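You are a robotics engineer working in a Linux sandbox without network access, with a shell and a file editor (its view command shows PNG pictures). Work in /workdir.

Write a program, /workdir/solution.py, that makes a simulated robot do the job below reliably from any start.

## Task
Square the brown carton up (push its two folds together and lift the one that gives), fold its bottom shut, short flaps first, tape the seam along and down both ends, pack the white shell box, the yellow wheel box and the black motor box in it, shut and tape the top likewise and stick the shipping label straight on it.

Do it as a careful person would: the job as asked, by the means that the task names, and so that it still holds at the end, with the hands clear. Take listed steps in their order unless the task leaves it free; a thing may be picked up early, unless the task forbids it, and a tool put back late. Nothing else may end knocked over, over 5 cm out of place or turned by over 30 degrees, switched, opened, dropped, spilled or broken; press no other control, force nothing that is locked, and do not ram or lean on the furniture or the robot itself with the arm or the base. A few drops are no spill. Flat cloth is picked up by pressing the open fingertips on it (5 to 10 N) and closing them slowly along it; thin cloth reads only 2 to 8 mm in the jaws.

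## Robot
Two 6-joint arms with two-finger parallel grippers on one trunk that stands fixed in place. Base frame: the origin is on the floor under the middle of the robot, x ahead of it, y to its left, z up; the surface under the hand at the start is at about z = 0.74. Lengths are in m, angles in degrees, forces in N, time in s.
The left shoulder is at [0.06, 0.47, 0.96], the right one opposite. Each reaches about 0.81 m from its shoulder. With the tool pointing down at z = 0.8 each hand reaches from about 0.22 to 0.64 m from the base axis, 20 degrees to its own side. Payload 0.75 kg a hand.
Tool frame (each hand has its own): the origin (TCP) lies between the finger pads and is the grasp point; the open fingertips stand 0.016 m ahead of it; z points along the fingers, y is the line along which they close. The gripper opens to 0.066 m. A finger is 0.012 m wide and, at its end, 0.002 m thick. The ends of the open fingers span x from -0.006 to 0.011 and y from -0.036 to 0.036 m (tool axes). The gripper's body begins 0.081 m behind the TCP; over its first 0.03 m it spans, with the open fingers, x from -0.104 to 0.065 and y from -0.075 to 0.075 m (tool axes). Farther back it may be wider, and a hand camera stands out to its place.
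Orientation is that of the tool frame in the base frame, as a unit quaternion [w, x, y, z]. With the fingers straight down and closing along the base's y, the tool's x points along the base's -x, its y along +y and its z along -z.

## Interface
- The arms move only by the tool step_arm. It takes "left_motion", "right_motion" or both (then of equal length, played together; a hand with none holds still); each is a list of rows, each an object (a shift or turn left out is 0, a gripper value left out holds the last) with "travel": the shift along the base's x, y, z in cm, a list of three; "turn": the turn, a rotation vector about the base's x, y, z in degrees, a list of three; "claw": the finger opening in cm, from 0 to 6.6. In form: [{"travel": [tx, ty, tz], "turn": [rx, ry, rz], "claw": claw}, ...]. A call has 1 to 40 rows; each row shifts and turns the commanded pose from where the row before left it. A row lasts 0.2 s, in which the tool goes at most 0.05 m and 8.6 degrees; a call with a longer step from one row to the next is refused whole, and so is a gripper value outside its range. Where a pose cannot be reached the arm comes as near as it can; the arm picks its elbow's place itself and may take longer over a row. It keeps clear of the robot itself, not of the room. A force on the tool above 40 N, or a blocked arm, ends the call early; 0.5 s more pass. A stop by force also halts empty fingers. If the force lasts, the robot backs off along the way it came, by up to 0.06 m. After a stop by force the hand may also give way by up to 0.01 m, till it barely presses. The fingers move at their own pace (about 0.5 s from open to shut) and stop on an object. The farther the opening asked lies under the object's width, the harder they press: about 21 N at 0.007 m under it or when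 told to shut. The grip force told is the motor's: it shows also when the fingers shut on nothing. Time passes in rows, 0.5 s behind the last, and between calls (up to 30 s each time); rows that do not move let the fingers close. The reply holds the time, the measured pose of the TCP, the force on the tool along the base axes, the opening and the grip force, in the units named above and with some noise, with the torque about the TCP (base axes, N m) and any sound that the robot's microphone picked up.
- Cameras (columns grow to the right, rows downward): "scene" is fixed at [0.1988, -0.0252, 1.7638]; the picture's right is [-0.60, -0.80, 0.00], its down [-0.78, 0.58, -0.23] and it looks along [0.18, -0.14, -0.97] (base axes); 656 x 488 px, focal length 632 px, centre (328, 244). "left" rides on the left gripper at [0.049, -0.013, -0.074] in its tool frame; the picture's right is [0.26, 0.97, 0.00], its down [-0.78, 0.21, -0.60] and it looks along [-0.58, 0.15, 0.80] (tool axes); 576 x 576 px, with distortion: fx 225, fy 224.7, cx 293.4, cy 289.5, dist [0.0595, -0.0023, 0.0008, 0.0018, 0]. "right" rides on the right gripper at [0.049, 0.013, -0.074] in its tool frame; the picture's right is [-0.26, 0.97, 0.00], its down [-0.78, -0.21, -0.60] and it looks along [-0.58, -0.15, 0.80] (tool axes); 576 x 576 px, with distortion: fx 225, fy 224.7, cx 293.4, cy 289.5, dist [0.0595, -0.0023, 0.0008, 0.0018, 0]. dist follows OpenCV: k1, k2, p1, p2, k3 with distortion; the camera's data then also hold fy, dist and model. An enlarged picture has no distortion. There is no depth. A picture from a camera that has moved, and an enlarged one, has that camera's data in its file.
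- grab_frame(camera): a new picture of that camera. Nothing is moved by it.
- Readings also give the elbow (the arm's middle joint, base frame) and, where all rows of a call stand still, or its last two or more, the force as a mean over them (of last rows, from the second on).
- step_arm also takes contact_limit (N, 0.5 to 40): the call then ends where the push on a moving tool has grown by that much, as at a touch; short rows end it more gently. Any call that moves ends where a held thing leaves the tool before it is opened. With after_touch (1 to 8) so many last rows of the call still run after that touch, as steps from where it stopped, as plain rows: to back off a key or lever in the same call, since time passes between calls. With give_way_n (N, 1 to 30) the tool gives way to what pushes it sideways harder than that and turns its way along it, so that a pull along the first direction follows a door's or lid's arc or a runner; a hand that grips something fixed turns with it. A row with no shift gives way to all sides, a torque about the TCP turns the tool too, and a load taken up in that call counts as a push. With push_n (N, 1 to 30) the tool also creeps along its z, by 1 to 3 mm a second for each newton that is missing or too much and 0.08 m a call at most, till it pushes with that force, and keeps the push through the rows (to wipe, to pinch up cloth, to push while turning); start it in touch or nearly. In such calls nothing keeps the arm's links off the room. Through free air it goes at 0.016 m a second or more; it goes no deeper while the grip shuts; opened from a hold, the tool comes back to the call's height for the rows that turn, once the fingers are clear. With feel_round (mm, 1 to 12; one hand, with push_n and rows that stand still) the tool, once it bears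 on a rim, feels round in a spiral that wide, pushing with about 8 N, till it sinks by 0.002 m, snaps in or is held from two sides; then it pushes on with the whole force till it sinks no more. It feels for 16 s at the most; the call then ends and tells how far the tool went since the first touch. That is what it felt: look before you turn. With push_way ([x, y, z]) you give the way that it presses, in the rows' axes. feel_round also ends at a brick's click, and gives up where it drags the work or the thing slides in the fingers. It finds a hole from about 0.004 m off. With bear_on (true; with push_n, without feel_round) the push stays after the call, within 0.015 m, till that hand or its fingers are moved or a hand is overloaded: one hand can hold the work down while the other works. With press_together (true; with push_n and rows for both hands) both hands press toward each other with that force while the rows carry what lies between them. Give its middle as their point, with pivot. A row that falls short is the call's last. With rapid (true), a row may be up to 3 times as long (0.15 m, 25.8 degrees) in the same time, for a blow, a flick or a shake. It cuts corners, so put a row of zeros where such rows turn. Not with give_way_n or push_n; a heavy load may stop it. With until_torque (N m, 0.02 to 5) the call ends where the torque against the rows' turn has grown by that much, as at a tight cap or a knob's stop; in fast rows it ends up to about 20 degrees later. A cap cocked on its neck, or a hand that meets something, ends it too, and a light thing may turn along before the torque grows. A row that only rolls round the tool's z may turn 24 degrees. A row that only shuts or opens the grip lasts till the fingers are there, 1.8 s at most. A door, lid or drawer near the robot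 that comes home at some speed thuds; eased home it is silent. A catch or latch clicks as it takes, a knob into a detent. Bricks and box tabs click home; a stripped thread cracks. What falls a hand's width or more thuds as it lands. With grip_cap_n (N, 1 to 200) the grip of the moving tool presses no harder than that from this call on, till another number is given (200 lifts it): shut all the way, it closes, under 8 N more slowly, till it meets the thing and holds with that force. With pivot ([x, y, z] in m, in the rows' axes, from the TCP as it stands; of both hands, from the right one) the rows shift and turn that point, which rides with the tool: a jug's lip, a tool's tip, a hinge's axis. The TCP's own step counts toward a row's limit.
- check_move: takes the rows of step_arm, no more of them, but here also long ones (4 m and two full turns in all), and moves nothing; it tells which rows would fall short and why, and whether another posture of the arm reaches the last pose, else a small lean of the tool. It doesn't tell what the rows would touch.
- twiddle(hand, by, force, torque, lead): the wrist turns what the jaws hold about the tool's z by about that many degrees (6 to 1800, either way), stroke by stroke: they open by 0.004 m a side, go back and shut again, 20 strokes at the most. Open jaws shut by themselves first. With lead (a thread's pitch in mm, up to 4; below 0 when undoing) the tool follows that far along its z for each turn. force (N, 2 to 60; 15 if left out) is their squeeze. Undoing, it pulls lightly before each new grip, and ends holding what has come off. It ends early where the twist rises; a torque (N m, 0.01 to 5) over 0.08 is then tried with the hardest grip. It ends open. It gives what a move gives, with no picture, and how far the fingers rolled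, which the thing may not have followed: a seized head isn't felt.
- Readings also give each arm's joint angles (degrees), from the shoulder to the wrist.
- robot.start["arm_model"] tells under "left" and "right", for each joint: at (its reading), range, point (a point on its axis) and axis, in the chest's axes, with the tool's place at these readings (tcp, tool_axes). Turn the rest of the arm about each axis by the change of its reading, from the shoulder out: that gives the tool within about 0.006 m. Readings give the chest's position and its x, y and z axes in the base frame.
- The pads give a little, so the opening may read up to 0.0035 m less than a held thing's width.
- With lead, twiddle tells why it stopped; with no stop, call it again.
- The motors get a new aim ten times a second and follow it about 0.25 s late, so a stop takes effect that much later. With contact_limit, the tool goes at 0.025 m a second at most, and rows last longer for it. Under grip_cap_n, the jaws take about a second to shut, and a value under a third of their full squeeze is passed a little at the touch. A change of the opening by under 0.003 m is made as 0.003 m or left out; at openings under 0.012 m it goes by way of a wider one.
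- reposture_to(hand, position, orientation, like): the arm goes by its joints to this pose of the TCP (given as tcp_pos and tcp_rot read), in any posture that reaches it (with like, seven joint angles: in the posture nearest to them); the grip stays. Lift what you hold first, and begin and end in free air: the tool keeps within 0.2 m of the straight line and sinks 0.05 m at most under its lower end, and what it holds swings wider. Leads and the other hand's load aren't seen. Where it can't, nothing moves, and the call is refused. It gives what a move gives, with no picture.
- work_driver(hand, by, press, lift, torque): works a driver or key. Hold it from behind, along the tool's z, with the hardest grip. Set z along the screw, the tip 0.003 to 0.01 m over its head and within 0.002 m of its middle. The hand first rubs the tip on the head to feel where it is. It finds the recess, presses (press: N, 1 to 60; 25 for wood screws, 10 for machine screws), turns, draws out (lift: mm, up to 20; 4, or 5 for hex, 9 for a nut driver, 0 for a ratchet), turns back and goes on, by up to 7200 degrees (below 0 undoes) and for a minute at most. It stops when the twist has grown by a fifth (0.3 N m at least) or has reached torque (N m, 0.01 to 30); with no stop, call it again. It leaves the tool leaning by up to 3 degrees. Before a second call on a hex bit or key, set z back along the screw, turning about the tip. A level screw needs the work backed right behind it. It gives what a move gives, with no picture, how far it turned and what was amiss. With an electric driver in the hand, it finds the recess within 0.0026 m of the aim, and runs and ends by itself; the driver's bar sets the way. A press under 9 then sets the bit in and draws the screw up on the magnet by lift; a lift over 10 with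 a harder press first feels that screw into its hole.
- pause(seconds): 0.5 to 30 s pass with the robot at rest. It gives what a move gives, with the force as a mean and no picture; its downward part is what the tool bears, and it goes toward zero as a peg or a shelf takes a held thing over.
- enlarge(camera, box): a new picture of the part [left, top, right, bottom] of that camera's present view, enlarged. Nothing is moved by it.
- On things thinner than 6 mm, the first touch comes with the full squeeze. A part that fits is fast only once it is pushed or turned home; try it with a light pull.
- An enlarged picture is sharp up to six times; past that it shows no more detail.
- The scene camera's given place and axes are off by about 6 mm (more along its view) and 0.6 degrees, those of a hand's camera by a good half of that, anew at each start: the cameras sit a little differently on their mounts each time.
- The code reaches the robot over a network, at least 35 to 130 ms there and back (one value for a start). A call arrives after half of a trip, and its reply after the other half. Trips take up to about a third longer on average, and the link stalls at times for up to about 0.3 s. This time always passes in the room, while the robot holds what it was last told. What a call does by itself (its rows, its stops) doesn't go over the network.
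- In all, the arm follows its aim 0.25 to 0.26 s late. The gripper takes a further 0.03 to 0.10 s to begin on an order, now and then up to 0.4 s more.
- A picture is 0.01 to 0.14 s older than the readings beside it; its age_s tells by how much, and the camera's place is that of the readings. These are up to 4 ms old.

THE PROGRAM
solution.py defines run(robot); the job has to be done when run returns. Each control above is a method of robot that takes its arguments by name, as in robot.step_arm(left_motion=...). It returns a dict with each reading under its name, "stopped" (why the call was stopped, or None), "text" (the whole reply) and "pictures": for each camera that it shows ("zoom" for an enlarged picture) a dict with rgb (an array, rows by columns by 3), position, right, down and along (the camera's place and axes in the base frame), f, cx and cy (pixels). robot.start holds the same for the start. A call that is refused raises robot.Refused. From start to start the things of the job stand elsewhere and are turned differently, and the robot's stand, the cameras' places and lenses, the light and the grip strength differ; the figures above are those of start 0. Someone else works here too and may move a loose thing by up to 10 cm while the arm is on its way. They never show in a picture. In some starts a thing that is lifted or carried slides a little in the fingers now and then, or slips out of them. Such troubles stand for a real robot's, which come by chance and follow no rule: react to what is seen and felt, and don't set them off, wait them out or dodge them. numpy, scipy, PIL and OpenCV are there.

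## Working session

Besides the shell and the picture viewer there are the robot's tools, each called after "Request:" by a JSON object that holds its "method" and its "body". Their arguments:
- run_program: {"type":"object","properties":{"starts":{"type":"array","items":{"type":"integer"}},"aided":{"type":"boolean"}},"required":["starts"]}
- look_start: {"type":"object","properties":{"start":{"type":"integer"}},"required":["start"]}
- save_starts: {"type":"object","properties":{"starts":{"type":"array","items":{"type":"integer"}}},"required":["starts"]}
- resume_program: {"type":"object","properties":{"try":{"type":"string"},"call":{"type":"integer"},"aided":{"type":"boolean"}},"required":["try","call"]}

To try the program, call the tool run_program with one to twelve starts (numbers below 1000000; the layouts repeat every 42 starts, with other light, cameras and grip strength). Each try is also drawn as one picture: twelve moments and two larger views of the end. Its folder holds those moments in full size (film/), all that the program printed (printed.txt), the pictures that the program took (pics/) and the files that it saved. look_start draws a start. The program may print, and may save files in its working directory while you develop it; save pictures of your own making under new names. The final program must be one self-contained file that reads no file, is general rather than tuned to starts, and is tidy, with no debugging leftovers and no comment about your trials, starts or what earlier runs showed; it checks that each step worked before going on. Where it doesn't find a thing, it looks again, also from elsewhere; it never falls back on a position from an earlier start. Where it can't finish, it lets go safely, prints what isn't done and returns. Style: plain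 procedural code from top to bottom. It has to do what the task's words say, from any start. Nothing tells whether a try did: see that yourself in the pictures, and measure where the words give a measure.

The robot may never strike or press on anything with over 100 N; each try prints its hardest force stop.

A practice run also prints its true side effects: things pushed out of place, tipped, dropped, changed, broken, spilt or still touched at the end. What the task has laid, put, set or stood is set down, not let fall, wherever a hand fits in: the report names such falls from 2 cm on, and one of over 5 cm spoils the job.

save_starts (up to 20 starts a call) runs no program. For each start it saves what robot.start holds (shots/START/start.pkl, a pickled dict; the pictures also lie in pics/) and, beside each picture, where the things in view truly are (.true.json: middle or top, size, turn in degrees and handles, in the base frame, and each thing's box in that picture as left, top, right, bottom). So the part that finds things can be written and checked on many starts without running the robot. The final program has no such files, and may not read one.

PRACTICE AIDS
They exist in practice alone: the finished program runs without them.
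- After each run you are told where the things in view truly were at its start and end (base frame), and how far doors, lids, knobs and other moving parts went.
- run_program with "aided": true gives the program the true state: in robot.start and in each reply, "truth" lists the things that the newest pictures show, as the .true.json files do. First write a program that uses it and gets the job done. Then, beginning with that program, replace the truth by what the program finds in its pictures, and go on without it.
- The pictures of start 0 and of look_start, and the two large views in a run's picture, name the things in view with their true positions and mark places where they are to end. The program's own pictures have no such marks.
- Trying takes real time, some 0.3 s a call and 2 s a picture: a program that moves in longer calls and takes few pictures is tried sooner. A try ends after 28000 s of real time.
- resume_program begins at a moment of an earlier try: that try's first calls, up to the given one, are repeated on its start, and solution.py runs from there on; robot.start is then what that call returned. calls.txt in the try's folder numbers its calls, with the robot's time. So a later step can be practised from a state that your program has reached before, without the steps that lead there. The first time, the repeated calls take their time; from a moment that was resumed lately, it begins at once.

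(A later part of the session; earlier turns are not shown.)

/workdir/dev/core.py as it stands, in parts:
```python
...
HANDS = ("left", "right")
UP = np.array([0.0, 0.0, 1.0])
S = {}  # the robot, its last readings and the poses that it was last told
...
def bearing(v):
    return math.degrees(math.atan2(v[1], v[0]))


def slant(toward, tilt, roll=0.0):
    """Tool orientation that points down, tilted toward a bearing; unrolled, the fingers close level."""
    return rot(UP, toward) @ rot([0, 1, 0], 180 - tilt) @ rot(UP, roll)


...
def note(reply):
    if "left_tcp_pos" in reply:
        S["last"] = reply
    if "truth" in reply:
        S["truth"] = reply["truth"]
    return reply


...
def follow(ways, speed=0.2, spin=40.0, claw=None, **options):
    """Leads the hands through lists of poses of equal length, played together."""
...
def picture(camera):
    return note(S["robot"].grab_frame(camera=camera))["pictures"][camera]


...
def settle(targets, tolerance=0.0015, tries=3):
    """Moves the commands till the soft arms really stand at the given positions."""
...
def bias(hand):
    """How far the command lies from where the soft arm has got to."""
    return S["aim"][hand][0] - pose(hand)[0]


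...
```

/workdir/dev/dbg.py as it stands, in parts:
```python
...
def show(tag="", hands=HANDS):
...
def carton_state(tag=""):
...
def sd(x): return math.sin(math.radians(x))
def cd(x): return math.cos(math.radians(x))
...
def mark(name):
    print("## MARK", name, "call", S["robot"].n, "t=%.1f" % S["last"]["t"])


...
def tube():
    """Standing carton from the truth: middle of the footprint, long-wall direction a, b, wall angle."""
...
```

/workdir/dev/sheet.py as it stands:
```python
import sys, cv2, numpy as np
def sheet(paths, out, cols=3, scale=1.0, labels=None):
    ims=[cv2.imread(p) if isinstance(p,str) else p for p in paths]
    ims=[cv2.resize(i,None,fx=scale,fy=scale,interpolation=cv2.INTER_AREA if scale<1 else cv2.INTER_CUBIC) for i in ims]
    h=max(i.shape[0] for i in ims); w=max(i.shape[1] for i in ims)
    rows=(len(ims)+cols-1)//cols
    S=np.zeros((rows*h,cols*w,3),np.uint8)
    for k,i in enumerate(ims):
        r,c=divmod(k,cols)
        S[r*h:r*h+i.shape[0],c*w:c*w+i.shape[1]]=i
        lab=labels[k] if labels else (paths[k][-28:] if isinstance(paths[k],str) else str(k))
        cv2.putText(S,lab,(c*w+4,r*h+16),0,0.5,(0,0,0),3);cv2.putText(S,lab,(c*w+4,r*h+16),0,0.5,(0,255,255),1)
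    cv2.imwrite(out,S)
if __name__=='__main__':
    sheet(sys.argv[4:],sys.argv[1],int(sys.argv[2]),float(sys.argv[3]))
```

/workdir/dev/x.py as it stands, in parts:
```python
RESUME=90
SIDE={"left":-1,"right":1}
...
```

```bash
cd /workdir; cat dev/core.py dev/kin.py dev/dbg.py; cat dev/mk.sh dev/v.sh
```

```text
import math
import numpy as np
import cv2
from scipy.spatial.transform import Rotation

HANDS = ("left", "right")
UP = np.array([0.0, 0.0, 1.0])
S = {}  # the robot, its last readings and the poses that it was last told


def unit(v):
    v = np.asarray(v, float)
    return v / np.linalg.norm(v)


def rot(axis, degrees):
    return Rotation.from_rotvec(unit(axis) * math.radians(degrees)).as_matrix()


def rotvec(R):
    return np.degrees(Rotation.from_matrix(R).as_rotvec())


def from_rotvec(v):
    return Rotation.from_rotvec(np.radians(v)).as_matrix()


def tool_axes(z, y):
    """Tool orientation with the fingers along z, closing along y as nearly as may be."""
    z = unit(z)
    y = unit(np.asarray(y, float) - z * np.dot(y, z))
    return np.column_stack([np.cross(y, z), y, z])


def heading(degrees):
    return np.array([math.cos(math.radians(degrees)), math.sin(math.radians(degrees)), 0.0])


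def bearing(v):
    return math.degrees(math.atan2(v[1], v[0]))


def slant(toward, tilt, roll=0.0):
    """Tool orientation that points down, tilted toward a bearing; unrolled, the fingers close level."""
    return rot(UP, toward) @ rot([0, 1, 0], 180 - tilt) @ rot(UP, roll)


DOWN = tool_axes([0, 0, -1], [0, 1, 0])


def note(reply):
    if "left_tcp_pos" in reply:
        S["last"] = reply
    if "truth" in reply:
        S["truth"] = reply["truth"]
    return reply


def pose(hand):
    w, x, y, z = S["last"][hand + "_tcp_rot"]
    return np.array(S["last"][hand + "_tcp_pos"]), Rotation.from_quat([x, y, z, w]).as_matrix()


def force(hand):
    return np.array(S["last"][hand + "_ft_force"])


def opening(hand):
    return S["last"][hand + "_opening"]


def joints(hand):
    return np.array(S["last"][hand + "_joint angles"])


def begin(robot):
    S.clear()
    S["robot"] = robot
    note(robot.start)
    S["aim"] = {h: pose(h) for h in HANDS}


def rows_for(start, way, counts):
    rows = []
    p, R = start
    for (q, Q), n in zip(way, counts):
        travel = [float(v) for v in (q - p) * 100 / n]
        turn = [float(v) for v in rotvec(Q @ R.T) / n]
        rows += [{"travel": travel, "turn": turn} for _ in range(n)]
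        p, R = q, Q
    return rows


def follow(ways, speed=0.2, spin=40.0, claw=None, **options):
    """Leads the hands through lists of poses of equal length, played together."""
    hands = list(ways)
    ways = {h: [(np.asarray(p, float), R) for p, R in ways[h]] for h in hands}
    counts = []
    for k in range(len(ways[hands[0]])):
        n = 1
        for h in hands:
            p, R = ways[h][k - 1] if k else S["aim"][h]
            q, Q = ways[h][k]
            n = max(n, math.ceil(np.linalg.norm(q - p) / (0.2 * speed) - 1e-6),
                    math.ceil(np.linalg.norm(rotvec(Q @ R.T)) / (0.2 * spin) - 1e-6))
        counts.append(n)
    rows = {h: rows_for(S["aim"][h], ways[h], counts) for h in hands}
    for h, width in (claw or {}).items():
        rows[h][0]["claw"] = width * 100
    for first in range(0, sum(counts), 40):
        reply = note(S["robot"].step_arm(**{h + "_motion": rows[h][first:first + 40] for h in hands}, **options))
        if reply["stopped"] or "out of reach" in reply["text"]:
            for h in HANDS if reply["stopped"] else hands:
                S["aim"][h] = pose(h)
            return reply["stopped"] or "out of reach"
    for h in hands:
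        S["aim"][h] = ways[h][-1]
    return None


def go(hand, p=None, R=None, claw=None, **options):
    p = S["aim"][hand][0] if p is None else p
    R = S["aim"][hand][1] if R is None else R
    return follow({hand: [(p, R)]}, claw=None if claw is None else {hand: claw}, **options)


def shift(hand, by, **options):
    return go(hand, S["aim"][hand][0] + np.asarray(by, float), **options)


def grip(hand, width, **options):
    note(S["robot"].step_arm(**{hand + "_motion": [{"claw": width * 100}, {}, {}]}, **options))
    return opening(hand)


def picture(camera):
    return note(S["robot"].grab_frame(camera=camera))["pictures"][camera]


def project(pic, points):
    d = np.asarray(points, float) - pic["position"]
    depth = np.maximum(d @ pic["along"], 1e-3)
    x, y = d @ pic["right"] / depth, d @ pic["down"] / depth
    if "dist" in pic:
        k1, k2, p1, p2, k3 = pic["dist"]
        r2 = np.minimum(x * x + y * y, 8.0)
        s = 1 + r2 * (k1 + r2 * (k2 + r2 * k3))
        x, y = (x * s + 2 * p1 * x * y + p2 * (r2 + 2 * x * x), y * s + p1 * (r2 + 2 * y * y) + 2 * p2 * x * y)
    return np.stack([pic["cx"] + pic["f"] * x, pic["cy"] + pic.get("fy", pic["f"]) * y], -1)


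def rays(pic, pixels):
    pixels = np.asarray(pixels, float)
    u = (pixels[..., 0] - pic["cx"]) / pic["f"]
    v = (pixels[..., 1] - pic["cy"]) / pic.get("fy", pic["f"])
    x, y = u, v
    if "dist" in pic:
        k1, k2, p1, p2, k3 = pic["dist"]
        for _ in range(12):
            r2 = x * x + y * y
            s = 1 + r2 * (k1 + r2 * (k2 + r2 * k3))
            x, y = ((u - 2 * p1 * x * y - p2 * (r2 + 2 * x * x)) / s, (v - p1 * (r2 + 2 * y * y) - 2 * p2 * x * y) / s)
    return x[..., None] * pic["right"] + y[..., None] * pic["down"] + pic["along"]


def on_level(pic, pixels, z):
    d = rays(pic, pixels)
    return pic["position"] + d * ((z - pic["position"][2]) / d[..., 2])[..., None]


def settle(targets, tolerance=0.0015, tries=3):
    """Moves the commands till the soft arms really stand at the given positions."""
    for _ in range(tries):
        miss = {h: np.asarray(p) - pose(h)[0] for h, p in targets.items()}
        ways = {h: [(S["aim"][h][0] + 0.9 * m, S["aim"][h][1])] for h, m in miss.items() if np.linalg.norm(m) > tolerance}
        if not ways or follow(ways):
            return


def reach(hand, p, R=None, **options):
    stopped = go(hand, p, R, **options)
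    if not stopped:
        settle({hand: p})
    return stopped


def bias(hand):
    """How far the command lies from where the soft arm has got to."""
    return S["aim"][hand][0] - pose(hand)[0]


def claws(**widths):
    rows = {h + "_motion": [{"claw": w * 100}, {}, {}] for h, w in widths.items()}
    note(S["robot"].step_arm(**rows))


SHOULDER = {"left": np.array([0.06, 0.47, 0.96]), "right": np.array([0.06, -0.47, 0.96])}
UPPER_ARM, UPPER_BEND, FOREARM, HAND_LENGTH = 0.3059, 11.15, 0.3, 0.1997
RANGES = np.array([[-175, 175], [-104, 70], [2, 178], [-175, 175], [-105, 126], [-175, 175]], float)


def solve_arm(hand, p, R, flip=False):
    """The six joint angles for a tool pose, or None where the wrist is out of reach."""
    side = 1 if hand == "right" else -1
    d = np.asarray(p) - HAND_LENGTH * R[:, 2] - SHOULDER[hand]
    span = np.linalg.norm(d)
    if not 0.05 < span < UPPER_ARM + FOREARM - 1e-4:
        return None
    pan = math.degrees(math.atan2(d[1], d[0]))
    rise = math.degrees(math.asin(d[2] / span))
    upper = rise + math.degrees(math.acos((UPPER_ARM ** 2 + span ** 2 - FOREARM ** 2) / (2 * UPPER_ARM * span)))
    fore = rise - math.degrees(math.acos((FOREARM ** 2 + span ** 2 - UPPER_ARM ** 2) / (2 * FOREARM * span)))
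    lean = 90 - UPPER_BEND - upper
    M = (rot(UP, pan) @ rot([0, 1, 0], -fore)).T @ R
    bend = math.degrees(math.acos(np.clip(M[0, 2], -1, 1)))
    roll = math.degrees(math.atan2(M[1, 2], -M[2, 2]))
    if flip:
        bend, roll = -bend, roll - math.copysign(180, roll)
    N = (rot([1, 0, 0], roll) @ rot([0, 1, 0], bend)).T @ M
    twist = math.degrees(math.atan2(N[2, 1], N[1, 1]))
    return np.array([side * pan, lean, 90 - fore - lean, side * roll, bend, side * twist])

np.set_printoptions(precision=3, suppress=True, linewidth=200)
CAM_IN_TOOL = {"left": (np.array([0.049, -0.013, -0.074]), np.array([[0.26, 0.97, 0], [-0.78, 0.21, -0.6], [-0.58, 0.15, 0.8]])),
               "right": (np.array([0.049, 0.013, -0.074]), np.array([[-0.26, 0.97, 0], [-0.78, -0.21, -0.6], [-0.58, -0.15, 0.8]]))}


def dbg_cam(camera):
    if camera == "scene":
        if "scene_cam" not in S:
            pics = S["robot"].start.get("pictures", {})
            S["scene_cam"] = pics["scene"] if "scene" in pics else picture("scene")
        return S["scene_cam"], (656, 488)
    p, R = pose(camera)
    c, A = CAM_IN_TOOL[camera]
    return dict(position=p + R @ c, right=R @ A[0], down=R @ A[1], along=R @ A[2], f=225., cx=293., cy=289., dist=[.0595, -.0023, 0, 0, 0]), (576, 576)


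def zoom_at(camera, point, size):
    pic, (w, h) = dbg_cam(camera)
    c = project(pic, point)
    half = size / 2 * pic["f"] / np.dot(np.asarray(point) - pic["position"], pic["along"])
    hx, hy = min(half * w / h, w / 2), min(half, h / 2)
    c = np.clip(c, [hx, hy], [w - hx, h - hy])
    box = [int(c[0] - hx), int(c[1] - hy), int(c[0] + hx), int(c[1] + hy)]
    return note(S["robot"].enlarge(camera=camera, box=box))["pictures"]["zoom"]


def T(name):
    for t in S.get("truth", []):
        if t["name"] == name:
            S.setdefault("seen", {})[name] = t
            return t
    return S.get("seen", {}).get(name)


def show(tag="", hands=HANDS):
    out = "%-14s t=%.1f" % (tag, S["last"]["t"])
    for h in hands:
        p, R = pose(h)
        a, A = S["aim"][h]
        out += " | %s p=%s e=%s r=%s F=%s o=%.4f" % (h[0], p, np.round((p - a) * 1000).astype(int), np.round(rotvec(R @ A.T), 1), np.round(force(h), 1), opening(h))
    print(out, S["last"]["stopped"] or "")


def carton_state(tag=""):
    out = []
    for t in S.get("truth", []):
        n = t["name"]
        if n == "brown carton":
            out.insert(0, "c=%s yaw=%s tilt=%s" % (t["centre"], t["yaw"], t["tilt"]))
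        elif n.startswith("brown carton") and "now" in t:
            w = n.split()[2:]
            out.append("%s=%.1f" % ("".join(x[0] for x in w[:2]) if w[1] != "wall" else w[0][0] + "W", t["now"]))
    print("   ", tag, " ".join(out[:1] + sorted(out[1:])))


def sd(x): return math.sin(math.radians(x))
def cd(x): return math.cos(math.radians(x))
def P(name): return np.array(T("brown carton " + name)["centre"])
def A_(name):
    t = T("brown carton " + name)
    return t["now"] if t else None


import pickle, glob, copy, os, sys
LOG = []


class Counted:
    def __init__(self, robot):
        self._r = robot
        self.start = robot.start
        self.Refused = robot.Refused
        self.n = 0

    def snap(self):
        if "last" in S and "aim" in S:
            keep = {k: v for k, v in S.items() if k not in ("robot", "last", "truth", "scene_cam")}
            LOG.append((self.n, S["last"]["t"], np.r_[S["last"]["left_tcp_pos"], S["last"]["right_tcp_pos"]], pickle.dumps(keep)))

    def __getattr__(self, name):
        f = getattr(self._r, name)
        def call(**kw):
            self.snap()
            r = f(**kw)
            self.n += 1
            text = r.get("text", "") if isinstance(r, dict) else str(r)
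            open("texts.txt", "a").write("--- %d %s\n%s\n" % (self.n, name, text))
            if name not in ("grab_frame", "enlarge", "check_move"):
                odd = [l for l in text.splitlines() if not l.startswith(("t:", "left_", "right_", "chest", "truth", "stops so", "left joints", "right joints"))]
                if odd:
                    print("  !! call", self.n, " / ".join(odd)[:220])
            return r
        return call


def mark(name):
    print("## MARK", name, "call", S["robot"].n, "t=%.1f" % S["last"]["t"])


def run(robot):
    r = Counted(robot)
    begin(r)
    t = robot.start["t"]
    if t > 0.5:
        here = np.r_[robot.start["left_tcp_pos"], robot.start["right_tcp_pos"]]
        best = None
        for f in glob.glob("/workdir/runs/*/aims.pkl"):
            for n, tt, pp, keep in pickle.load(open(f, "rb")):
                d = abs(tt - t) + 100 * np.linalg.norm(pp - here)
                if best is None or d < best[0] - 1e-9 or (d < best[0] + 1e-9 and f == best[3]):
                    best = (d, n, keep, f)
        if best and best[0] < 1.0:
            S.update(pickle.loads(best[2]))
            r.n = globals().get("RESUME", best[1])
            print("restored", best[3][14:17], "call", best[1])
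        else:
            print("no saved aim")
    try:
        body()
    finally:
        r.snap()
        pickle.dump(LOG, open("aims.pkl", "wb"))
        print("## END call", r.n)


def tube():
    """Standing carton from the truth: middle of the footprint, long-wall direction a, b, wall angle."""
    c = T("brown carton")
    a = rot(UP, c["yaw"])[:, 0]
    b = np.cross(UP, a)
    th = 90.0
    for t in S["truth"]:
        if t["name"].endswith(" wall") and "now" in t:
            th = 180 - t["now"] if "back" in t["name"] else t["now"]
    m = np.array(c["centre"]) + 0.0018 * b + 0.0715 * (a * cd(th) + b * sd(th))
    m[2] = 0.0
    return m, a, b, th
#!/bin/bash
# usage: mk.sh parts...   -> solution.py
cd /workdir; out=solution.py; : > $out
for p in "$@"; do cat dev/$p.py >> $out; echo >> $out; done
python3 -c "import ast;ast.parse(open('/workdir/solution.py').read())"
#!/bin/bash
# v.sh RUN cols scale  sel...   sel: -N = Nth picture from the end of pics/, fNN = film frame
cd /workdir; d=$(ls -d runs/$1_*); cols=$2; sc=$3; shift 3; fs=()
for s in "$@"; do
 if [[ $s == f* ]]; then fs+=($(ls $d/film/${s:1}_*.png)); elif [[ $s == -* ]]; then fs+=($(ls $d/pics/*.png | sort -V | tail -n ${s:1} | head -1)); else fs+=($(ls $d/pics/$s*.png)); fi
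done
python3 dev/sheet.py dev/out/a.png $cols $sc "${fs[@]}"
```

```bash
cd /workdir; sed -i 's/^RESUME=90/RESUME=89/' dev/x.py; dev/mk.sh core kin dbg x; ls start0/pics; tail -5 runs/029_start31/calls.txt | cut -c1-200
```

```text
000_left.json
000_left.png
000_right.json
000_right.png
000_scene.json
000_scene.png
99 145.9 s grab_frame
100 147.3 s step_arm
101 148.3 s step_arm
102 149.2 s step_arm
103 150.2 s step_arm
```

View /workdir/start0/pics/000_scene.png

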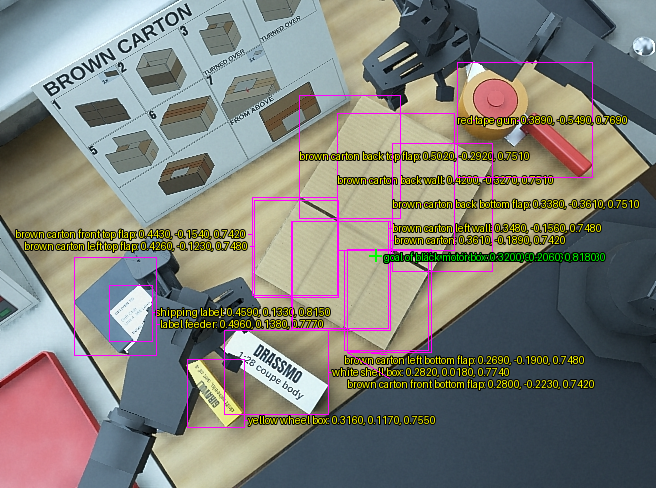

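Request:
{"method": "resume_program", "body": {"try": "runs/029_start31", "call": 89, "aided": true}}

```text
start 31: the program ran to its end; ended at 180 s after 21 calls; force stops 0; side effects: parcel left bottom is still touched; picture: runs/030_start31/film.png
truly, at the start (base frame, m): brown carton middle [0.342, -0.055, 0.742], turned -103.0 degrees; white shell box middle [0.509, 0.133, 0.774], turned -6.0 degrees; brown carton inside top [0.299, -0.045, 0.818], turned -103.0 degrees; yellow wheel box middle [0.314, 0.252, 0.755], turned -10.0 degrees; black motor box middle [0.267, 0.345, 0.758], turned -62.0 degrees; shipping label middle [0.466, 0.273, 0.815], turned -83.0 degrees; brown carton left wall middle [0.35, -0.02, 0.748], turned to 2.0 degrees (shut 90.0, open 0.0); brown carton left top flap middle [0.433, -0.039, 0.748], turned to 0.0 degrees (shut 90.0, open 0.0); brown carton front top flap middle [0.429, -0.074, 0.742], turned to 0.0 degrees (shut 90.0, open 0.0); brown carton left bottom flap middle [0.267, -0.002, 0.748], turned to 0.0 degrees (shut 90.0, open 0.0); brown carton front bottom flap middle [0.256, -0.035, 0.742], turned to 0.0 degrees (shut 90.0, open 0.0); brown carton back wall middle [0.31, -0.201, 0.751], turned to 178.0 degrees (shut 90.0, open 0.0); brown carton back top flap middle [0.396, -0.22, 0.751], turned to 0.0 degrees (shut 90.0, open 0.0); brown carton back bottom flap middle [0.223, -0.182, 0.751], turned to 0.0 degrees (shut 90.0, open 0.0); label feeder middle [0.504, 0.278, 0.777], turned -83.0 degrees; red tape gun middle [0.389, -0.399, 0.769], turned 7.0 degrees
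truly, at the end (base frame, m): brown carton middle [0.29, -0.171, 0.877], turned -75.0 degrees; white shell box middle [0.565, 0.133, 0.774], turned -10.0 degrees; brown carton inside top [0.363, -0.148, 0.922], turned -75.0 degrees; yellow wheel box middle [0.314, 0.252, 0.755], turned -10.0 degrees; black motor box middle [0.267, 0.345, 0.758], turned -62.0 degrees; shipping label middle [0.466, 0.273, 0.815], turned -83.0 degrees; brown carton right bottom flap middle [0.387, -0.231, 0.955], turned to 49.6 degrees (shut 90.0, open 0.0); brown carton left bottom flap middle [0.335, -0.038, 0.953], turned to -7.7 degrees (shut 90.0, open 0.0); brown carton front bottom flap middle [0.288, -0.164, 0.966], turned to 0.2 degrees (shut 90.0, open 0.0); brown carton back bottom flap middle [0.44, -0.136, 0.966], turned to -1.3 degrees (shut 90.0, open 0.0); brown carton right wall middle [0.393, -0.265, 0.886], turned to 85.7 degrees (shut 90.0, open 0.0); brown carton left wall middle [0.338, -0.049, 0.869], turned to 85.7 degrees (shut 90.0, open 0.0); brown carton back wall middle [0.441, -0.143, 0.878], turned to 94.3 degrees (shut 90.0, open 0.0); brown carton right top flap middle [0.394, -0.271, 0.801], turned to -0.0 degrees (shut 90.0, open 0.0); brown carton left top flap middle [0.339, -0.054, 0.785], turned to -1.2 degrees (shut 90.0, open 0.0); brown carton front top flap middle [0.292, -0.177, 0.789], turned to 1.4 degrees (shut 90.0, open 0.0)
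truly, parts that move: brown carton left wall turns from 90 (shut) to 0 (open) degrees: 2 at the start, 2 to 88.9 on the way, 85.7 at the end; brown carton left top flap turns from 90 (shut) to 0 (open) degrees: 0 at the start, -1.2 to 0 on the way, -1.2 at the end; brown carton front top flap turns from 90 (shut) to 0 (open) degrees: 0 at the start, 0 to 1.8 on the way, 1.4 at the end; brown carton left bottom flap turns from 90 (shut) to 0 (open) degrees: 0 at the start, -11.2 to 0.5 on the way, -7.7 at the end; brown carton front bottom flap turns from 90 (shut) to 0 (open) degrees: 0 at the start, 0 to 0.2 on the way, 0.2 at the end; brown carton back wall turns from 90 (shut) to 0 (open) degrees: 178 at the start, 91.1 to 178 on the way, 94.3 at the end; brown carton back top flap turns from 90 (shut) to 0 (open) degrees: 0 at the start, -0.9 to 0.6 on the way, -0.3 at the end; brown carton back bottom flap turns from 90 (shut) to 0 (open) degrees: 0 at the start, -9 to 0.5 on the way, -1.3 at the end
  0.2 0.2] o=0.0023 | r p=[ 0.373 -0.245  0.998] e=[-4  1 -8] r=[-1.5  0.9 -0.1] F=[-1.2  1.4 -3.2] o=0.0659 
     c=[0.292, -0.172, 0.878] yaw=-73.0 tilt=90 bW=96.6 bb=0.5 fb=0.2 ft=1.3 lW=83.4 lb=-7.2 lt=-1.2 rW=83.4 rb=0.9 rt=-0.0
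10             t=145.1 | r p=[ 0.37  -0.23   1.006] e=[-4 -2  0] r=[-1.2  0.2 -0.2] F=[-2.4 -4.  -2.4] o=0.0659 
     c=[0.292, -0.172, 0.879] yaw=-73.0 tilt=91 bW=96.9 bb=0.5 fb=0.2 ft=1.3 lW=83.1 lb=-6.9 lt=-1.2 rW=83.1 rb=1.3 rt=-0.0
20             t=145.8 | r p=[ 0.37  -0.224  1.007] e=[-2 -4  4] r=[-1.3 -0.2 -0.3] F=[-3.2 -6.4 -1. ] o=0.0659 
     c=[0.293, -0.17, 0.88] yaw=-73.0 tilt=91 bW=97.4 bb=0.5 fb=0.2 ft=1.3 lW=82.6 lb=-5.3 lt=-1.2 rW=82.6 rb=6.5 rt=-0.0
35             t=146.6 | r p=[ 0.369 -0.214  1.   ] e=[ 0 -8  3] r=[-1.6 -0.3 -0.6] F=[-3.4 -8.7 -0.2] o=0.0659 
     c=[0.293, -0.163, 0.876] yaw=-73.0 tilt=90 bW=97.9 bb=0.5 fb=0.2 ft=1.3 lW=82.1 lb=-2.7 lt=-1.2 rW=82.1 rb=13.0 rt=-0.0
50             t=147.4 | r p=[ 0.37  -0.205  0.994] e=[ 2 -9  6] r=[-1.5 -1.  -0.8] F=[ 1.3 -7.4  3.5] o=0.0659 
     c=[0.293, -0.156, 0.873] yaw=-72.0 tilt=90 bW=98.5 bb=-0.4 fb=0.2 ft=1.3 lW=81.5 lb=0.5 lt=-1.2 rW=81.5 rb=19.8 rt=-0.0
70             t=148.3 | r p=[ 0.371 -0.195  0.979] e=[ 5 -9  8] r=[-1.5 -1.3 -0.9] F=[ 4.  -8.4  5.1] o=0.0659 
     c=[0.293, -0.15, 0.867] yaw=-72.0 tilt=90 bW=99.0 bb=-2.7 fb=0.2 ft=1.3 lW=81.0 lb=0.4 lt=-1.2 rW=81.0 rb=31.5 rt=-0.0
92             t=149.3 | r p=[ 0.369 -0.185  0.968] e=[ 4 -3 17] r=[-0.1 -2.3 -0.7] F=[ 3.6 -1.9 16.9] o=0.0659 
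     c=[0.293, -0.15, 0.866] yaw=-72.0 tilt=90 bW=98.9 bb=-8.6 fb=0.2 ft=1.4 lW=81.1 lb=-0.4 lt=-1.2 rW=81.1 rb=53.5 rt=-0.0
## MARK down call 103 t=149.3
    r released c=[0.292, -0.169, 0.876] yaw=-74.0 tilt=90 bW=96.2 bb=-1.5 fb=0.2 ft=1.5 lW=83.8 lb=-7.7 lt=-1.2 rW=83.8 rb=25.3 rt=-0.0
    r again c=[0.295, -0.156, 0.867] yaw=-72.0 tilt=90 bW=97.5 bb=-9.0 fb=0.2 ft=1.1 lW=82.5 lb=-5.2 lt=-1.2 rW=82.5 rb=59.9 rt=-0.0
    r released after 20 s c=[0.292, -0.169, 0.876] yaw=-74.0 tilt=90 bW=96.0 bb=-1.5 fb=0.2 ft=1.4 lW=84.0 lb=-7.9 lt=-1.2 rW=84.0 rb=37.3 rt=-0.0
120            t=177.7 | r p=[ 0.363 -0.182  0.94 ] e=[-3  6 15] r=[ 0.3 -1.3 -0.1] F=[-1.1  2.7 12.3] o=0.0653 
    r over c=[0.296, -0.165, 0.867] yaw=-75.0 tilt=90 bW=92.6 bb=-1.3 bt=-0.3 fb=0.2 ft=1.7 lW=87.4 lb=-11.2 rW=87.4 rb=97.0 rt=-0.0
    r released c=[0.29, -0.171, 0.877] yaw=-75.0 tilt=90 bW=94.3 bb=-1.3 fb=0.2 ft=1.4 lW=85.7 lb=-7.7 lt=-1.2 rW=85.7 rb=49.6 rt=-0.0
## END call 110
```

```bash
cd /workdir; ls runs/030_start31/pics; dev/v.sh 030 2 1 -1 -2 -3 f11
```

```text
120_scene.json
120_scene.png
133_scene.json
133_scene.png
134_right.json
134_right.png
141_scene.json
141_scene.png
```

View /workdir/dev/out/a.png

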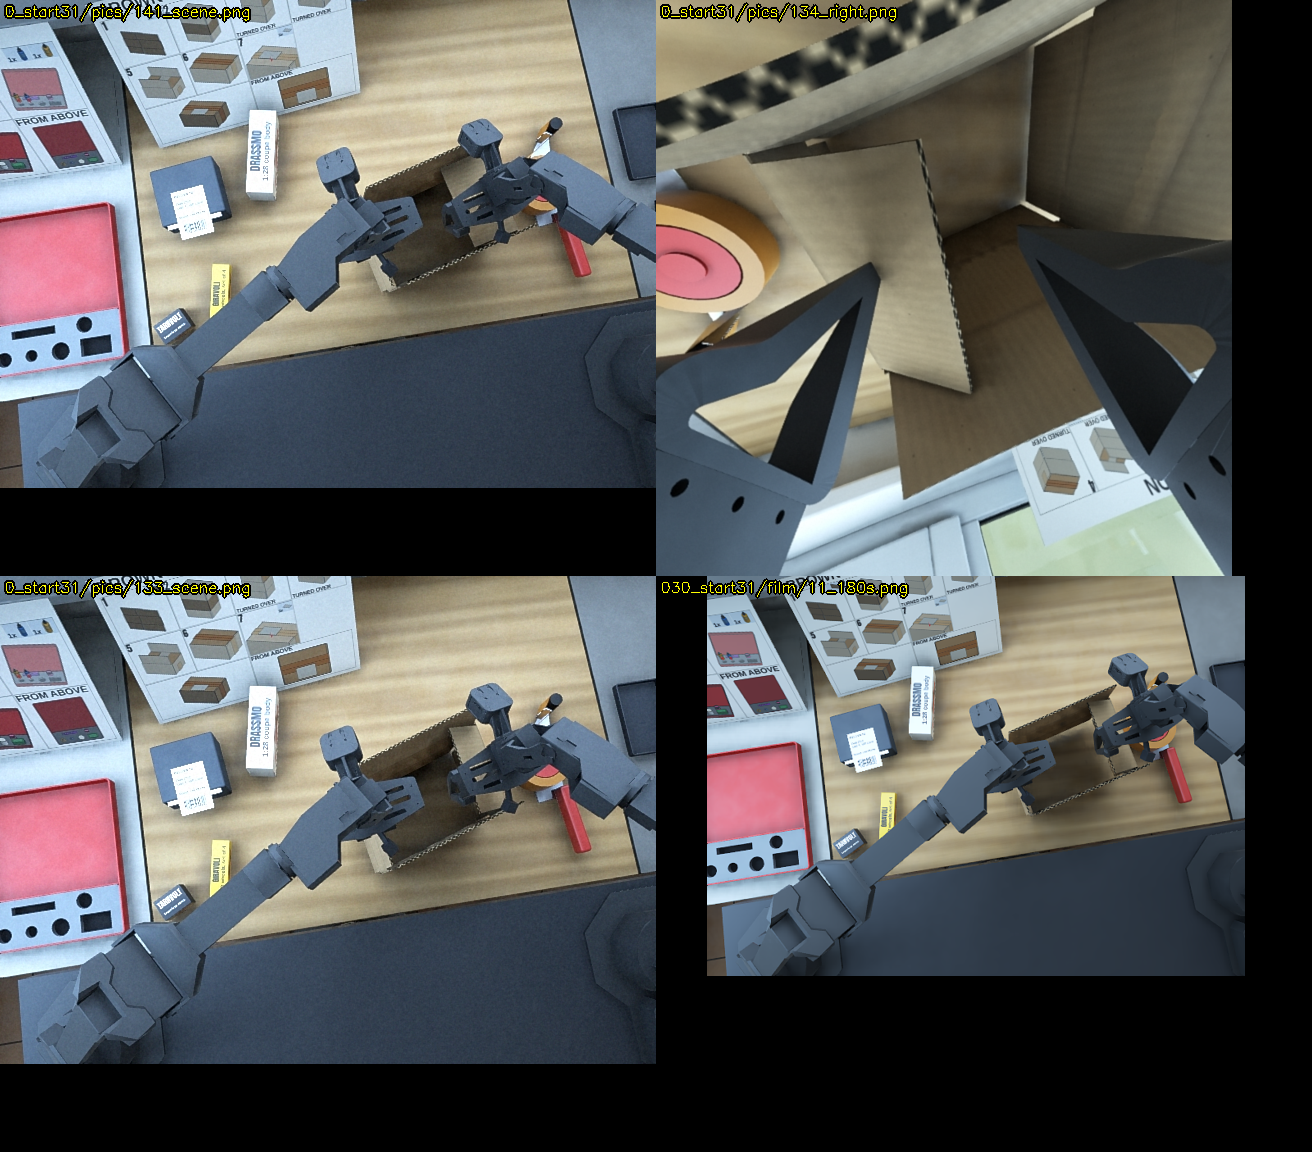

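```bash
cd /workdir
ls runs/020_start31; for r in 016 017 020 022 026; do echo "== $r"; f=$(ls runs/${r}_*/*.py 2>/dev/null | head -1); [ -n "$f" ] && sed -n '/^RESUME\|^def body/,$p' $f | tail -45; done
```

```text
aims.pkl
calls.txt
film
film.png
pics
printed.txt
solution.py
== 016
== 017
== 020
def body():
    picture("scene")
    c=T("brown carton"); a=rot(UP,c["yaw"])[:,0]; b=np.cross(UP,a)
    shift("left",[0,0.03,0.03]); go("left",[0.35,0.25,1.0],DOWN)
    def R(t): return tool_axes(b*cd(t)-UP*sd(t),-(b*sd(t)+UP*cd(t)))
    e=P("back bottom flap")-0.038*b-0.035*a
    shift("right",[0,0,0.05])
    follow({"right":[(e+[-0.03,0,0.12],R(90)),(e-0.04*b+0.05*UP,R(35))]},claw={"right":0.06})
    reach("right",e-0.035*b+0.004*UP,R(25)); off=S["aim"]["right"][0]-pose("right")[0]
    go("right",e+0.012*b+off-0.002*UP,speed=0.08); show("at",["right"]); picture("right")
    grip("right",0.0); show("grip",["right"]); carton_state(); mark("grip")
    top=np.array([0.40,e[1],1.05])
    for f,t in ((0.25,35),(0.5,50),(0.75,65),(1,75)):
        p=e+0.012*b+(top-e)*[f*f,f,f]
        go("right",p,R(t),speed=0.12); show("up",["right"]); carton_state()
    picture("scene"); picture("right"); picture("left")
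    print(P("front top flap"),P("back top flap"),P("back bottom flap"))

== 022
def body():
    picture("scene")
    c=T("brown carton"); a=rot(UP,c["yaw"])[:,0]; b=np.cross(UP,a)
    def R(t): return tool_axes(b*cd(t)-UP*sd(t),-(b*sd(t)+UP*cd(t)))
    go("right",[0.44,-0.06,1.02],R(92),speed=0.1)
    go("right",[0.44,-0.06,0.975],speed=0.05); show("down",["right"]); carton_state()
    grip("right",0.03); shift("right",[0,0,0.06]); go("right",[0.40,-0.26,1.10],DOWN); picture("scene"); carton_state(); mark("standing")
    for top in (125,145):
        c=T("brown carton"); a=rot(UP,c["yaw"])[:,0]; b=np.cross(UP,a); th=wall()
        def Rr(th): return tool_axes(-UP,-(a*sd(th)-b*cd(th)))
        pt={h:np.r_[P(h+" bottom flap")[:2],0.972] for h in HANDS}
        follow({h:[(pt[h]+0.07*UP,Rr(th))] for h in HANDS},claw={h:0.05 for h in HANDS})
        follow({h:[(pt[h],Rr(th))] for h in HANDS},speed=0.1); settle(pt)
        follow({h:[S["aim"][h]]*4 for h in HANDS},claw={h:0.0 for h in HANDS}); show("grip"); carton_state()
        follow({h:[(S["aim"][h][0],Rr(top))] for h in HANDS},spin=30); w=wall(); show("bent"); print(S["last"]["left_torque"],S["last"]["right_torque"]); carton_state()
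        follow({h:[(S["aim"][h][0],Rr(top-45))] for h in HANDS},spin=30)
        follow({h:[S["aim"][h]]*4 for h in HANDS},claw={h:0.05 for h in HANDS})
        follow({h:[(pt[h]+0.07*UP,S["aim"][h][1])] for h in HANDS})
        print("RESULT",top,w,wall()); mark("bent")
    picture("scene")

== 026
RESUME=64
SIDE={"left":-1,"right":1}
def overbend(top):
    m,a,b,th=tube()
    def Rr(h,th): return slant(bearing(-SIDE[h]*(a*sd(th)-b*cd(th))),20,90*SIDE[h])
    pt={h:m+SIDE[h]*0.108*a+0.974*UP for h in HANDS}
    follow({h:[(pt[h]+0.06*UP,Rr(h,th))] for h in HANDS},claw={h:0.06 for h in HANDS}); settle({h:pt[h]+0.06*UP for h in HANDS},0.003,1)
    follow({h:[(pt[h]+bias(h),Rr(h,th))] for h in HANDS},speed=0.1); settle(pt,0.003,2)
    claws(left=0,right=0); show("grip"); carton_state()
    for k in (100,120,top):
        follow({h:[(S["aim"][h][0],Rr(h,k))] for h in HANDS},spin=30); print(k,tube()[3],S["last"]["left_torque"][2],S["last"]["right_torque"][2],opening("left"),opening("right"))
    w=tube()[3]; carton_state()
    follow({h:[(S["aim"][h][0],Rr(h,92))] for h in HANDS},spin=30)
    claws(left=0.05,right=0.05)
    follow({h:[(S["aim"][h][0]+0.075*UP,S["aim"][h][1])] for h in HANDS})
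    print("RESULT",top,w,tube()[3]); mark("bent")
def body():
    picture("scene")
    c=T("brown carton"); a=rot(UP,-90)[:,0]; b=np.cross(UP,a)
    def R(t): return tool_axes(b*cd(t)-UP*sd(t),-(b*sd(t)+UP*cd(t)))
    go("right",[0.43,-0.09,1.02],R(92),speed=0.1)
    go("right",[0.43,-0.09,0.968],speed=0.05); carton_state()
    grip("right",0.04); shift("right",[0,0,0.08]); go("right",[0.38,-0.26,1.08],DOWN); picture("scene"); carton_state(); mark("standing")
    overbend(140)
    picture("scene")
```

```bash
cd /workdir; for r in 027 028; do echo "== $r"; sed -n '/^RESUME/,$p' runs/${r}_*/solution.py | tail -22; cut -c1-210 runs/${r}_*/printed.txt | head -24; done
```

```text
== 027
RESUME=83
def body():
    picture("scene")
    m,a,b,th=tube(); d=a*cd(th)+b*sd(th); n=a*sd(th)-b*cd(th)
    out={"left":-n,"right":n}; H={"left":m-0.108*a+0.917*UP,"right":m+0.108*a+0.917*UP}
    def at(h,ang,r=0.055,tilt=55):
        R=slant(bearing(-out[h]),tilt)
        return H[h]+r*(UP*cd(ang)-out[h]*sd(ang))+0.004*(UP*sd(ang)+out[h]*cd(ang))-0.016*R[:,2],R
    follow({h:[(H[h]+out[h]*0.07+0.13*UP,at(h,0)[1])] for h in HANDS})
    follow({h:[at(h,-30)] for h in HANDS},claw={h:0 for h in HANDS})
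    settle({h:at(h,-30)[0] for h in HANDS}); off={h:bias(h) for h in HANDS}; show("ready"); carton_state()
    def way(h,angs,**k): return [(at(h,x,**k)[0]+off[h],at(h,x,**k)[1]) for x in angs]
    for angs in ((0,15,30),(45,60),(75,92)):
        follow({h:way(h,angs) for h in HANDS},speed=0.06); show(str(angs[-1])); carton_state()
    mark("short down")
    follow({"right":way("right",(70,45,20))},speed=0.06); carton_state("r released")
    follow({"right":way("right",(45,70,92))},speed=0.06); carton_state("r again")
    note(S["robot"].pause(seconds=20)); picture("scene")
    follow({"right":way("right",(70,45,20))},speed=0.06); carton_state("r released after 20 s")
    follow({"right":way("right",(45,70,90))+way("right",(105,120,135),tilt=35)},speed=0.06); show("135",["right"]); carton_state("r over"); picture("scene")
    follow({"right":way("right",(120,100),tilt=35)+way("right",(70,45,20))},speed=0.06); carton_state("r released")

restored 026 call 83
ready          t=138.2 | l p=[0.323 0.001 0.972] e=[ 5 -3 13] r=[-0.7 -0.2 -1. ] F=[ 0.5 -1.2  2.2] o=0.0000 | r p=[ 0.382 -0.297  0.971] e=[-2  0  8] r=[ 0.5 -0.1 -0.4] F=[ 0.7 -1.4  4.3] o=0.0000 
     c=[0.28, -0.159, 0.866] yaw=-78.0 tilt=90 bW=93.1 bb=0.5 fb=0.2 lW=86.9 lb=0.2 lt=-1.2 rW=86.9 rb=-0.9 rt=-0.0
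30             t=140.2 | l p=[ 0.331 -0.05   0.966] e=[4 0 4] r=[ 0.2  0.4 -0.9] F=[-3.8  7.7  0. ] o=0.0000 | r p=[ 0.374 -0.243  0.97 ] e=[-1  0  2] r=[ 0.2  0.4 -0.1] F=[ 3.6 -1.3  1.1] o=0.0000 
     c=[0.265, -0.14, 0.866] yaw=-50.0 tilt=90 bW=133.0 bb=-0.3 bt=0.6 fb=-0.8 lW=47.0 lb=4.0 lt=-1.2 rW=47.0 rb=3.4 rt=-0.0
60             t=141.6 | l p=[ 0.333 -0.073  0.951] e=[ 3 -1  7] r=[-0.3  0.4 -0.7] F=[-3.8  8.4  3.5] o=0.0000 | r p=[ 0.37  -0.221  0.956] e=[-1  0  7] r=[ 0.5 -0.2 -0.5] F=[ 0.7 -1.8  3.6] o=0.0000 
     c=[0.273, -0.135, 0.866] yaw=-41.0 tilt=90 bW=146.3 bb=-1.7 bt=0.1 fb=-0.8 lW=33.7 lb=2.8 lt=-1.2 rW=33.7 rb=1.8 rt=-0.0
92             t=142.9 | l p=[ 0.334 -0.087  0.941] e=[ 2 -6 26] r=[-2.1 -0.2 -0.9] F=[-5.7  9.2 13.3] o=0.0000 | r p=[ 0.369 -0.211  0.928] e=[-1  0  8] r=[ 0.6 -0.2 -0.4] F=[ 1.5 -1.6  3.9] o=0.0000 
     c=[0.279, -0.125, 0.866] yaw=-41.0 tilt=90 bW=156.0 bb=-3.2 bt=-3.6 fb=-2.0 lW=24.0 lb=3.4 lt=-1.2 rW=24.0 rb=1.4 rt=-0.0
## MARK short down call 90 t=142.9
    r released c=[0.278, -0.126, 0.866] yaw=-41.0 tilt=90 bW=155.8 bb=-3.2 fb=-2.0 ft=-1.6 lW=24.2 lb=3.4 lt=-1.2 rW=24.2 rb=1.4 rt=-0.0
    r again c=[0.279, -0.126, 0.866] yaw=-41.0 tilt=90 bW=155.8 bb=-3.2 bt=-3.7 fb=-2.0 lW=24.2 lb=3.4 lt=-1.2 rW=24.2 rb=1.4 rt=-0.0
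    r released after 20 s c=[0.279, -0.128, 0.866] yaw=-41.0 tilt=90 bW=155.8 bb=-3.2 fb=-2.0 ft=-1.0 lW=24.2 lb=3.4 lt=-1.2 rW=24.2 rb=1.4 rt=-0.0
135            t=172.1 | r p=[ 0.369 -0.22   0.893] e=[-3  1  7] r=[ 0.7 -0.3  0.2] F=[0.7 0.1 2.6] o=0.0000 
    r over c=[0.279, -0.128, 0.866] yaw=-41.0 tilt=90 bW=155.5 bb=-3.2 bt=-3.4 fb=-2.0 ft=-0.5 lW=24.5 lb=3.4 rW=24.5 rb=1.5 rt=-0.0
    r released c=[0.28, -0.129, 0.866] yaw=-40.0 tilt=90 bW=155.6 bb=-3.4 fb=-2.0 ft=-0.2 lW=24.4 lb=3.5 lt=-1.2 rW=24.4 rb=1.4 rt=-0.0
## END call 98
== 028
def body():
    picture("scene")
    m,a,b,th=tube(); d=a*cd(th)+b*sd(th); n=a*sd(th)-b*cd(th)
    out={"left":-n,"right":n}; H={"left":m-0.108*a+0.917*UP,"right":m+0.108*a+0.917*UP}
    def at(h,ang,r=0.055,tilt=55):
        R=slant(bearing(-out[h]),tilt)
        return H[h]+r*(UP*cd(ang)-out[h]*sd(ang))+0.004*(UP*sd(ang)+out[h]*cd(ang))-0.016*R[:,2],R
    follow({h:[(H[h]+out[h]*0.07+0.13*UP,at(h,0)[1])] for h in HANDS})
    follow({h:[at(h,-30)] for h in HANDS},claw={h:0.066 for h in HANDS})
    settle({h:at(h,-30)[0] for h in HANDS}); off={h:bias(h) for h in HANDS}; show("ready"); carton_state()
    def way(h,angs,**k): return [(at(h,x,**k)[0]+off[h],at(h,x,**k)[1]) for x in angs]
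    for angs in ((-5,10),(25,),(40,),(55,),(75,92)):
        follow({h:way(h,angs) for h in HANDS},speed=0.06); show(str(angs[-1])); carton_state()
        if abs(tube()[3]-90)>25: picture("scene"); picture("right"); return
    mark("short down")
    follow({"right":way("right",(70,45,20))},speed=0.06); carton_state("r released")
    follow({"right":way("right",(45,70,92))},speed=0.06); carton_state("r again")
    note(S["robot"].pause(seconds=20)); picture("scene")
    follow({"right":way("right",(70,45,20))},speed=0.06); carton_state("r released after 20 s")
    follow({"right":way("right",(45,70,90))+way("right",(105,120,135),tilt=35)},speed=0.06); show("135",["right"]); carton_state("r over"); picture("scene")
    follow({"right":way("right",(120,100),tilt=35)+way("right",(70,45,20))},speed=0.06); carton_state("r released")

restored 027 call 84
ready          t=138.2 | l p=[0.323 0.001 0.972] e=[ 5 -3 13] r=[-0.9 -0.4 -1.2] F=[ 0.5 -1.2  2.2] o=0.0659 | r p=[ 0.382 -0.297  0.971] e=[-2  0  8] r=[ 0.5 -0.  -0.3] F=[ 0.7 -1.4  4.3] o=0.0659 
     c=[0.28, -0.159, 0.866] yaw=-78.0 tilt=90 bW=93.1 bb=0.5 fb=0.2 lW=86.9 lb=0.2 lt=-1.2 rW=86.9 rb=-0.9 rt=-0.0
10             t=139.6 | l p=[ 0.327 -0.031  0.973] e=[3 0 5] r=[-0.1  0.3 -1.3] F=[-4.5  7.7 -0.1] o=0.0659 | r p=[ 0.377 -0.263  0.971] e=[ 0 -2 -2] r=[ 0.1  1.2 -0.6] F=[ 3.6 -2.  -0.3] o=0.0659 
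     c=[0.274, -0.157, 0.867] yaw=-60.0 tilt=90 bW=109.3 bb=0.0 fb=-0.2 ft=1.2 lW=70.7 lb=5.8 lt=-1.2 rW=70.7 rb=5.4 rt=-0.0
25             t=140.6 | l p=[ 0.328 -0.046  0.969] e=[2 0 4] r=[-0.   0.3 -1.4] F=[-3.6  7.2 -0.2] o=0.0659 | r p=[ 0.375 -0.247  0.97 ] e=[ 0 -1  0] r=[ 0.2  0.6 -0.5] F=[ 3.4 -0.9  0.7] o=0.0659 
     c=[0.306, -0.153, 0.866] yaw=-40.0 tilt=90 bW=127.2 bb=0.0 fb=-0.2 ft=1.0 lW=52.8 lb=3.0 lt=-1.2 rW=52.8 rb=3.3 rt=-0.0
## END call 91
```

```bash
cd /workdir; cat > dev/x.py <<'E'
RESUME=83
SIDE={"left":-1,"right":1}
def body():
    picture("scene")
    m,a,b,th=tube(); n=a*sd(th)-b*cd(th)
    W=0.04
    def at(h,ang,tilt=28,r=0.056,lead=0.0):
        out=SIDE[h]*a; H=m+0.108*out+0.917*UP
        R=slant(bearing(-out),tilt,90*SIDE[h])
        o=R[:,1]*np.sign(R[:,1]@out)
        return H+r*(UP*cd(ang)-out*sd(ang))+(0.002-lead)*(UP*sd(ang)+out*cd(ang))-0.016*R[:,2]-W/2*o,R
    follow({h:[(at(h,-10)[0]+0.05*UP,at(h,0)[1])] for h in HANDS},claw={h:W for h in HANDS})
    follow({h:[at(h,-14)] for h in HANDS})
    settle({h:at(h,-14)[0] for h in HANDS}); off={h:bias(h) for h in HANDS}; show("ready"); carton_state()
    def way(h,angs,**k): return [(at(h,x,lead=0.012*min(max(x,0)/35,1),**k)[0]+off[h],at(h,x,**k)[1]) for x in angs]
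    for angs in ((0,15),(30,),(45,),(60,),(75,),(92,)):
        follow({h:way(h,angs) for h in HANDS},speed=0.08); show(str(angs[-1])); carton_state()
        if abs(tube()[3]-90)>25: picture("scene"); picture("right"); return
    picture("scene"); mark("down")
    for hold in (0,30,90):
        for k in range(hold//30): note(S["robot"].pause(seconds=30))
        carton_state("held %d"%hold)
        follow({h:way(h,(70,45,20,0)) for h in HANDS},speed=0.1); carton_state("released")
        note(S["robot"].pause(seconds=5)); carton_state("5 s later")
        follow({h:way(h,(20,45,70,92)) for h in HANDS},speed=0.1)
    show("end"); carton_state()
E
dev/mk.sh core kin dbg x
```

```text
(no output)
```

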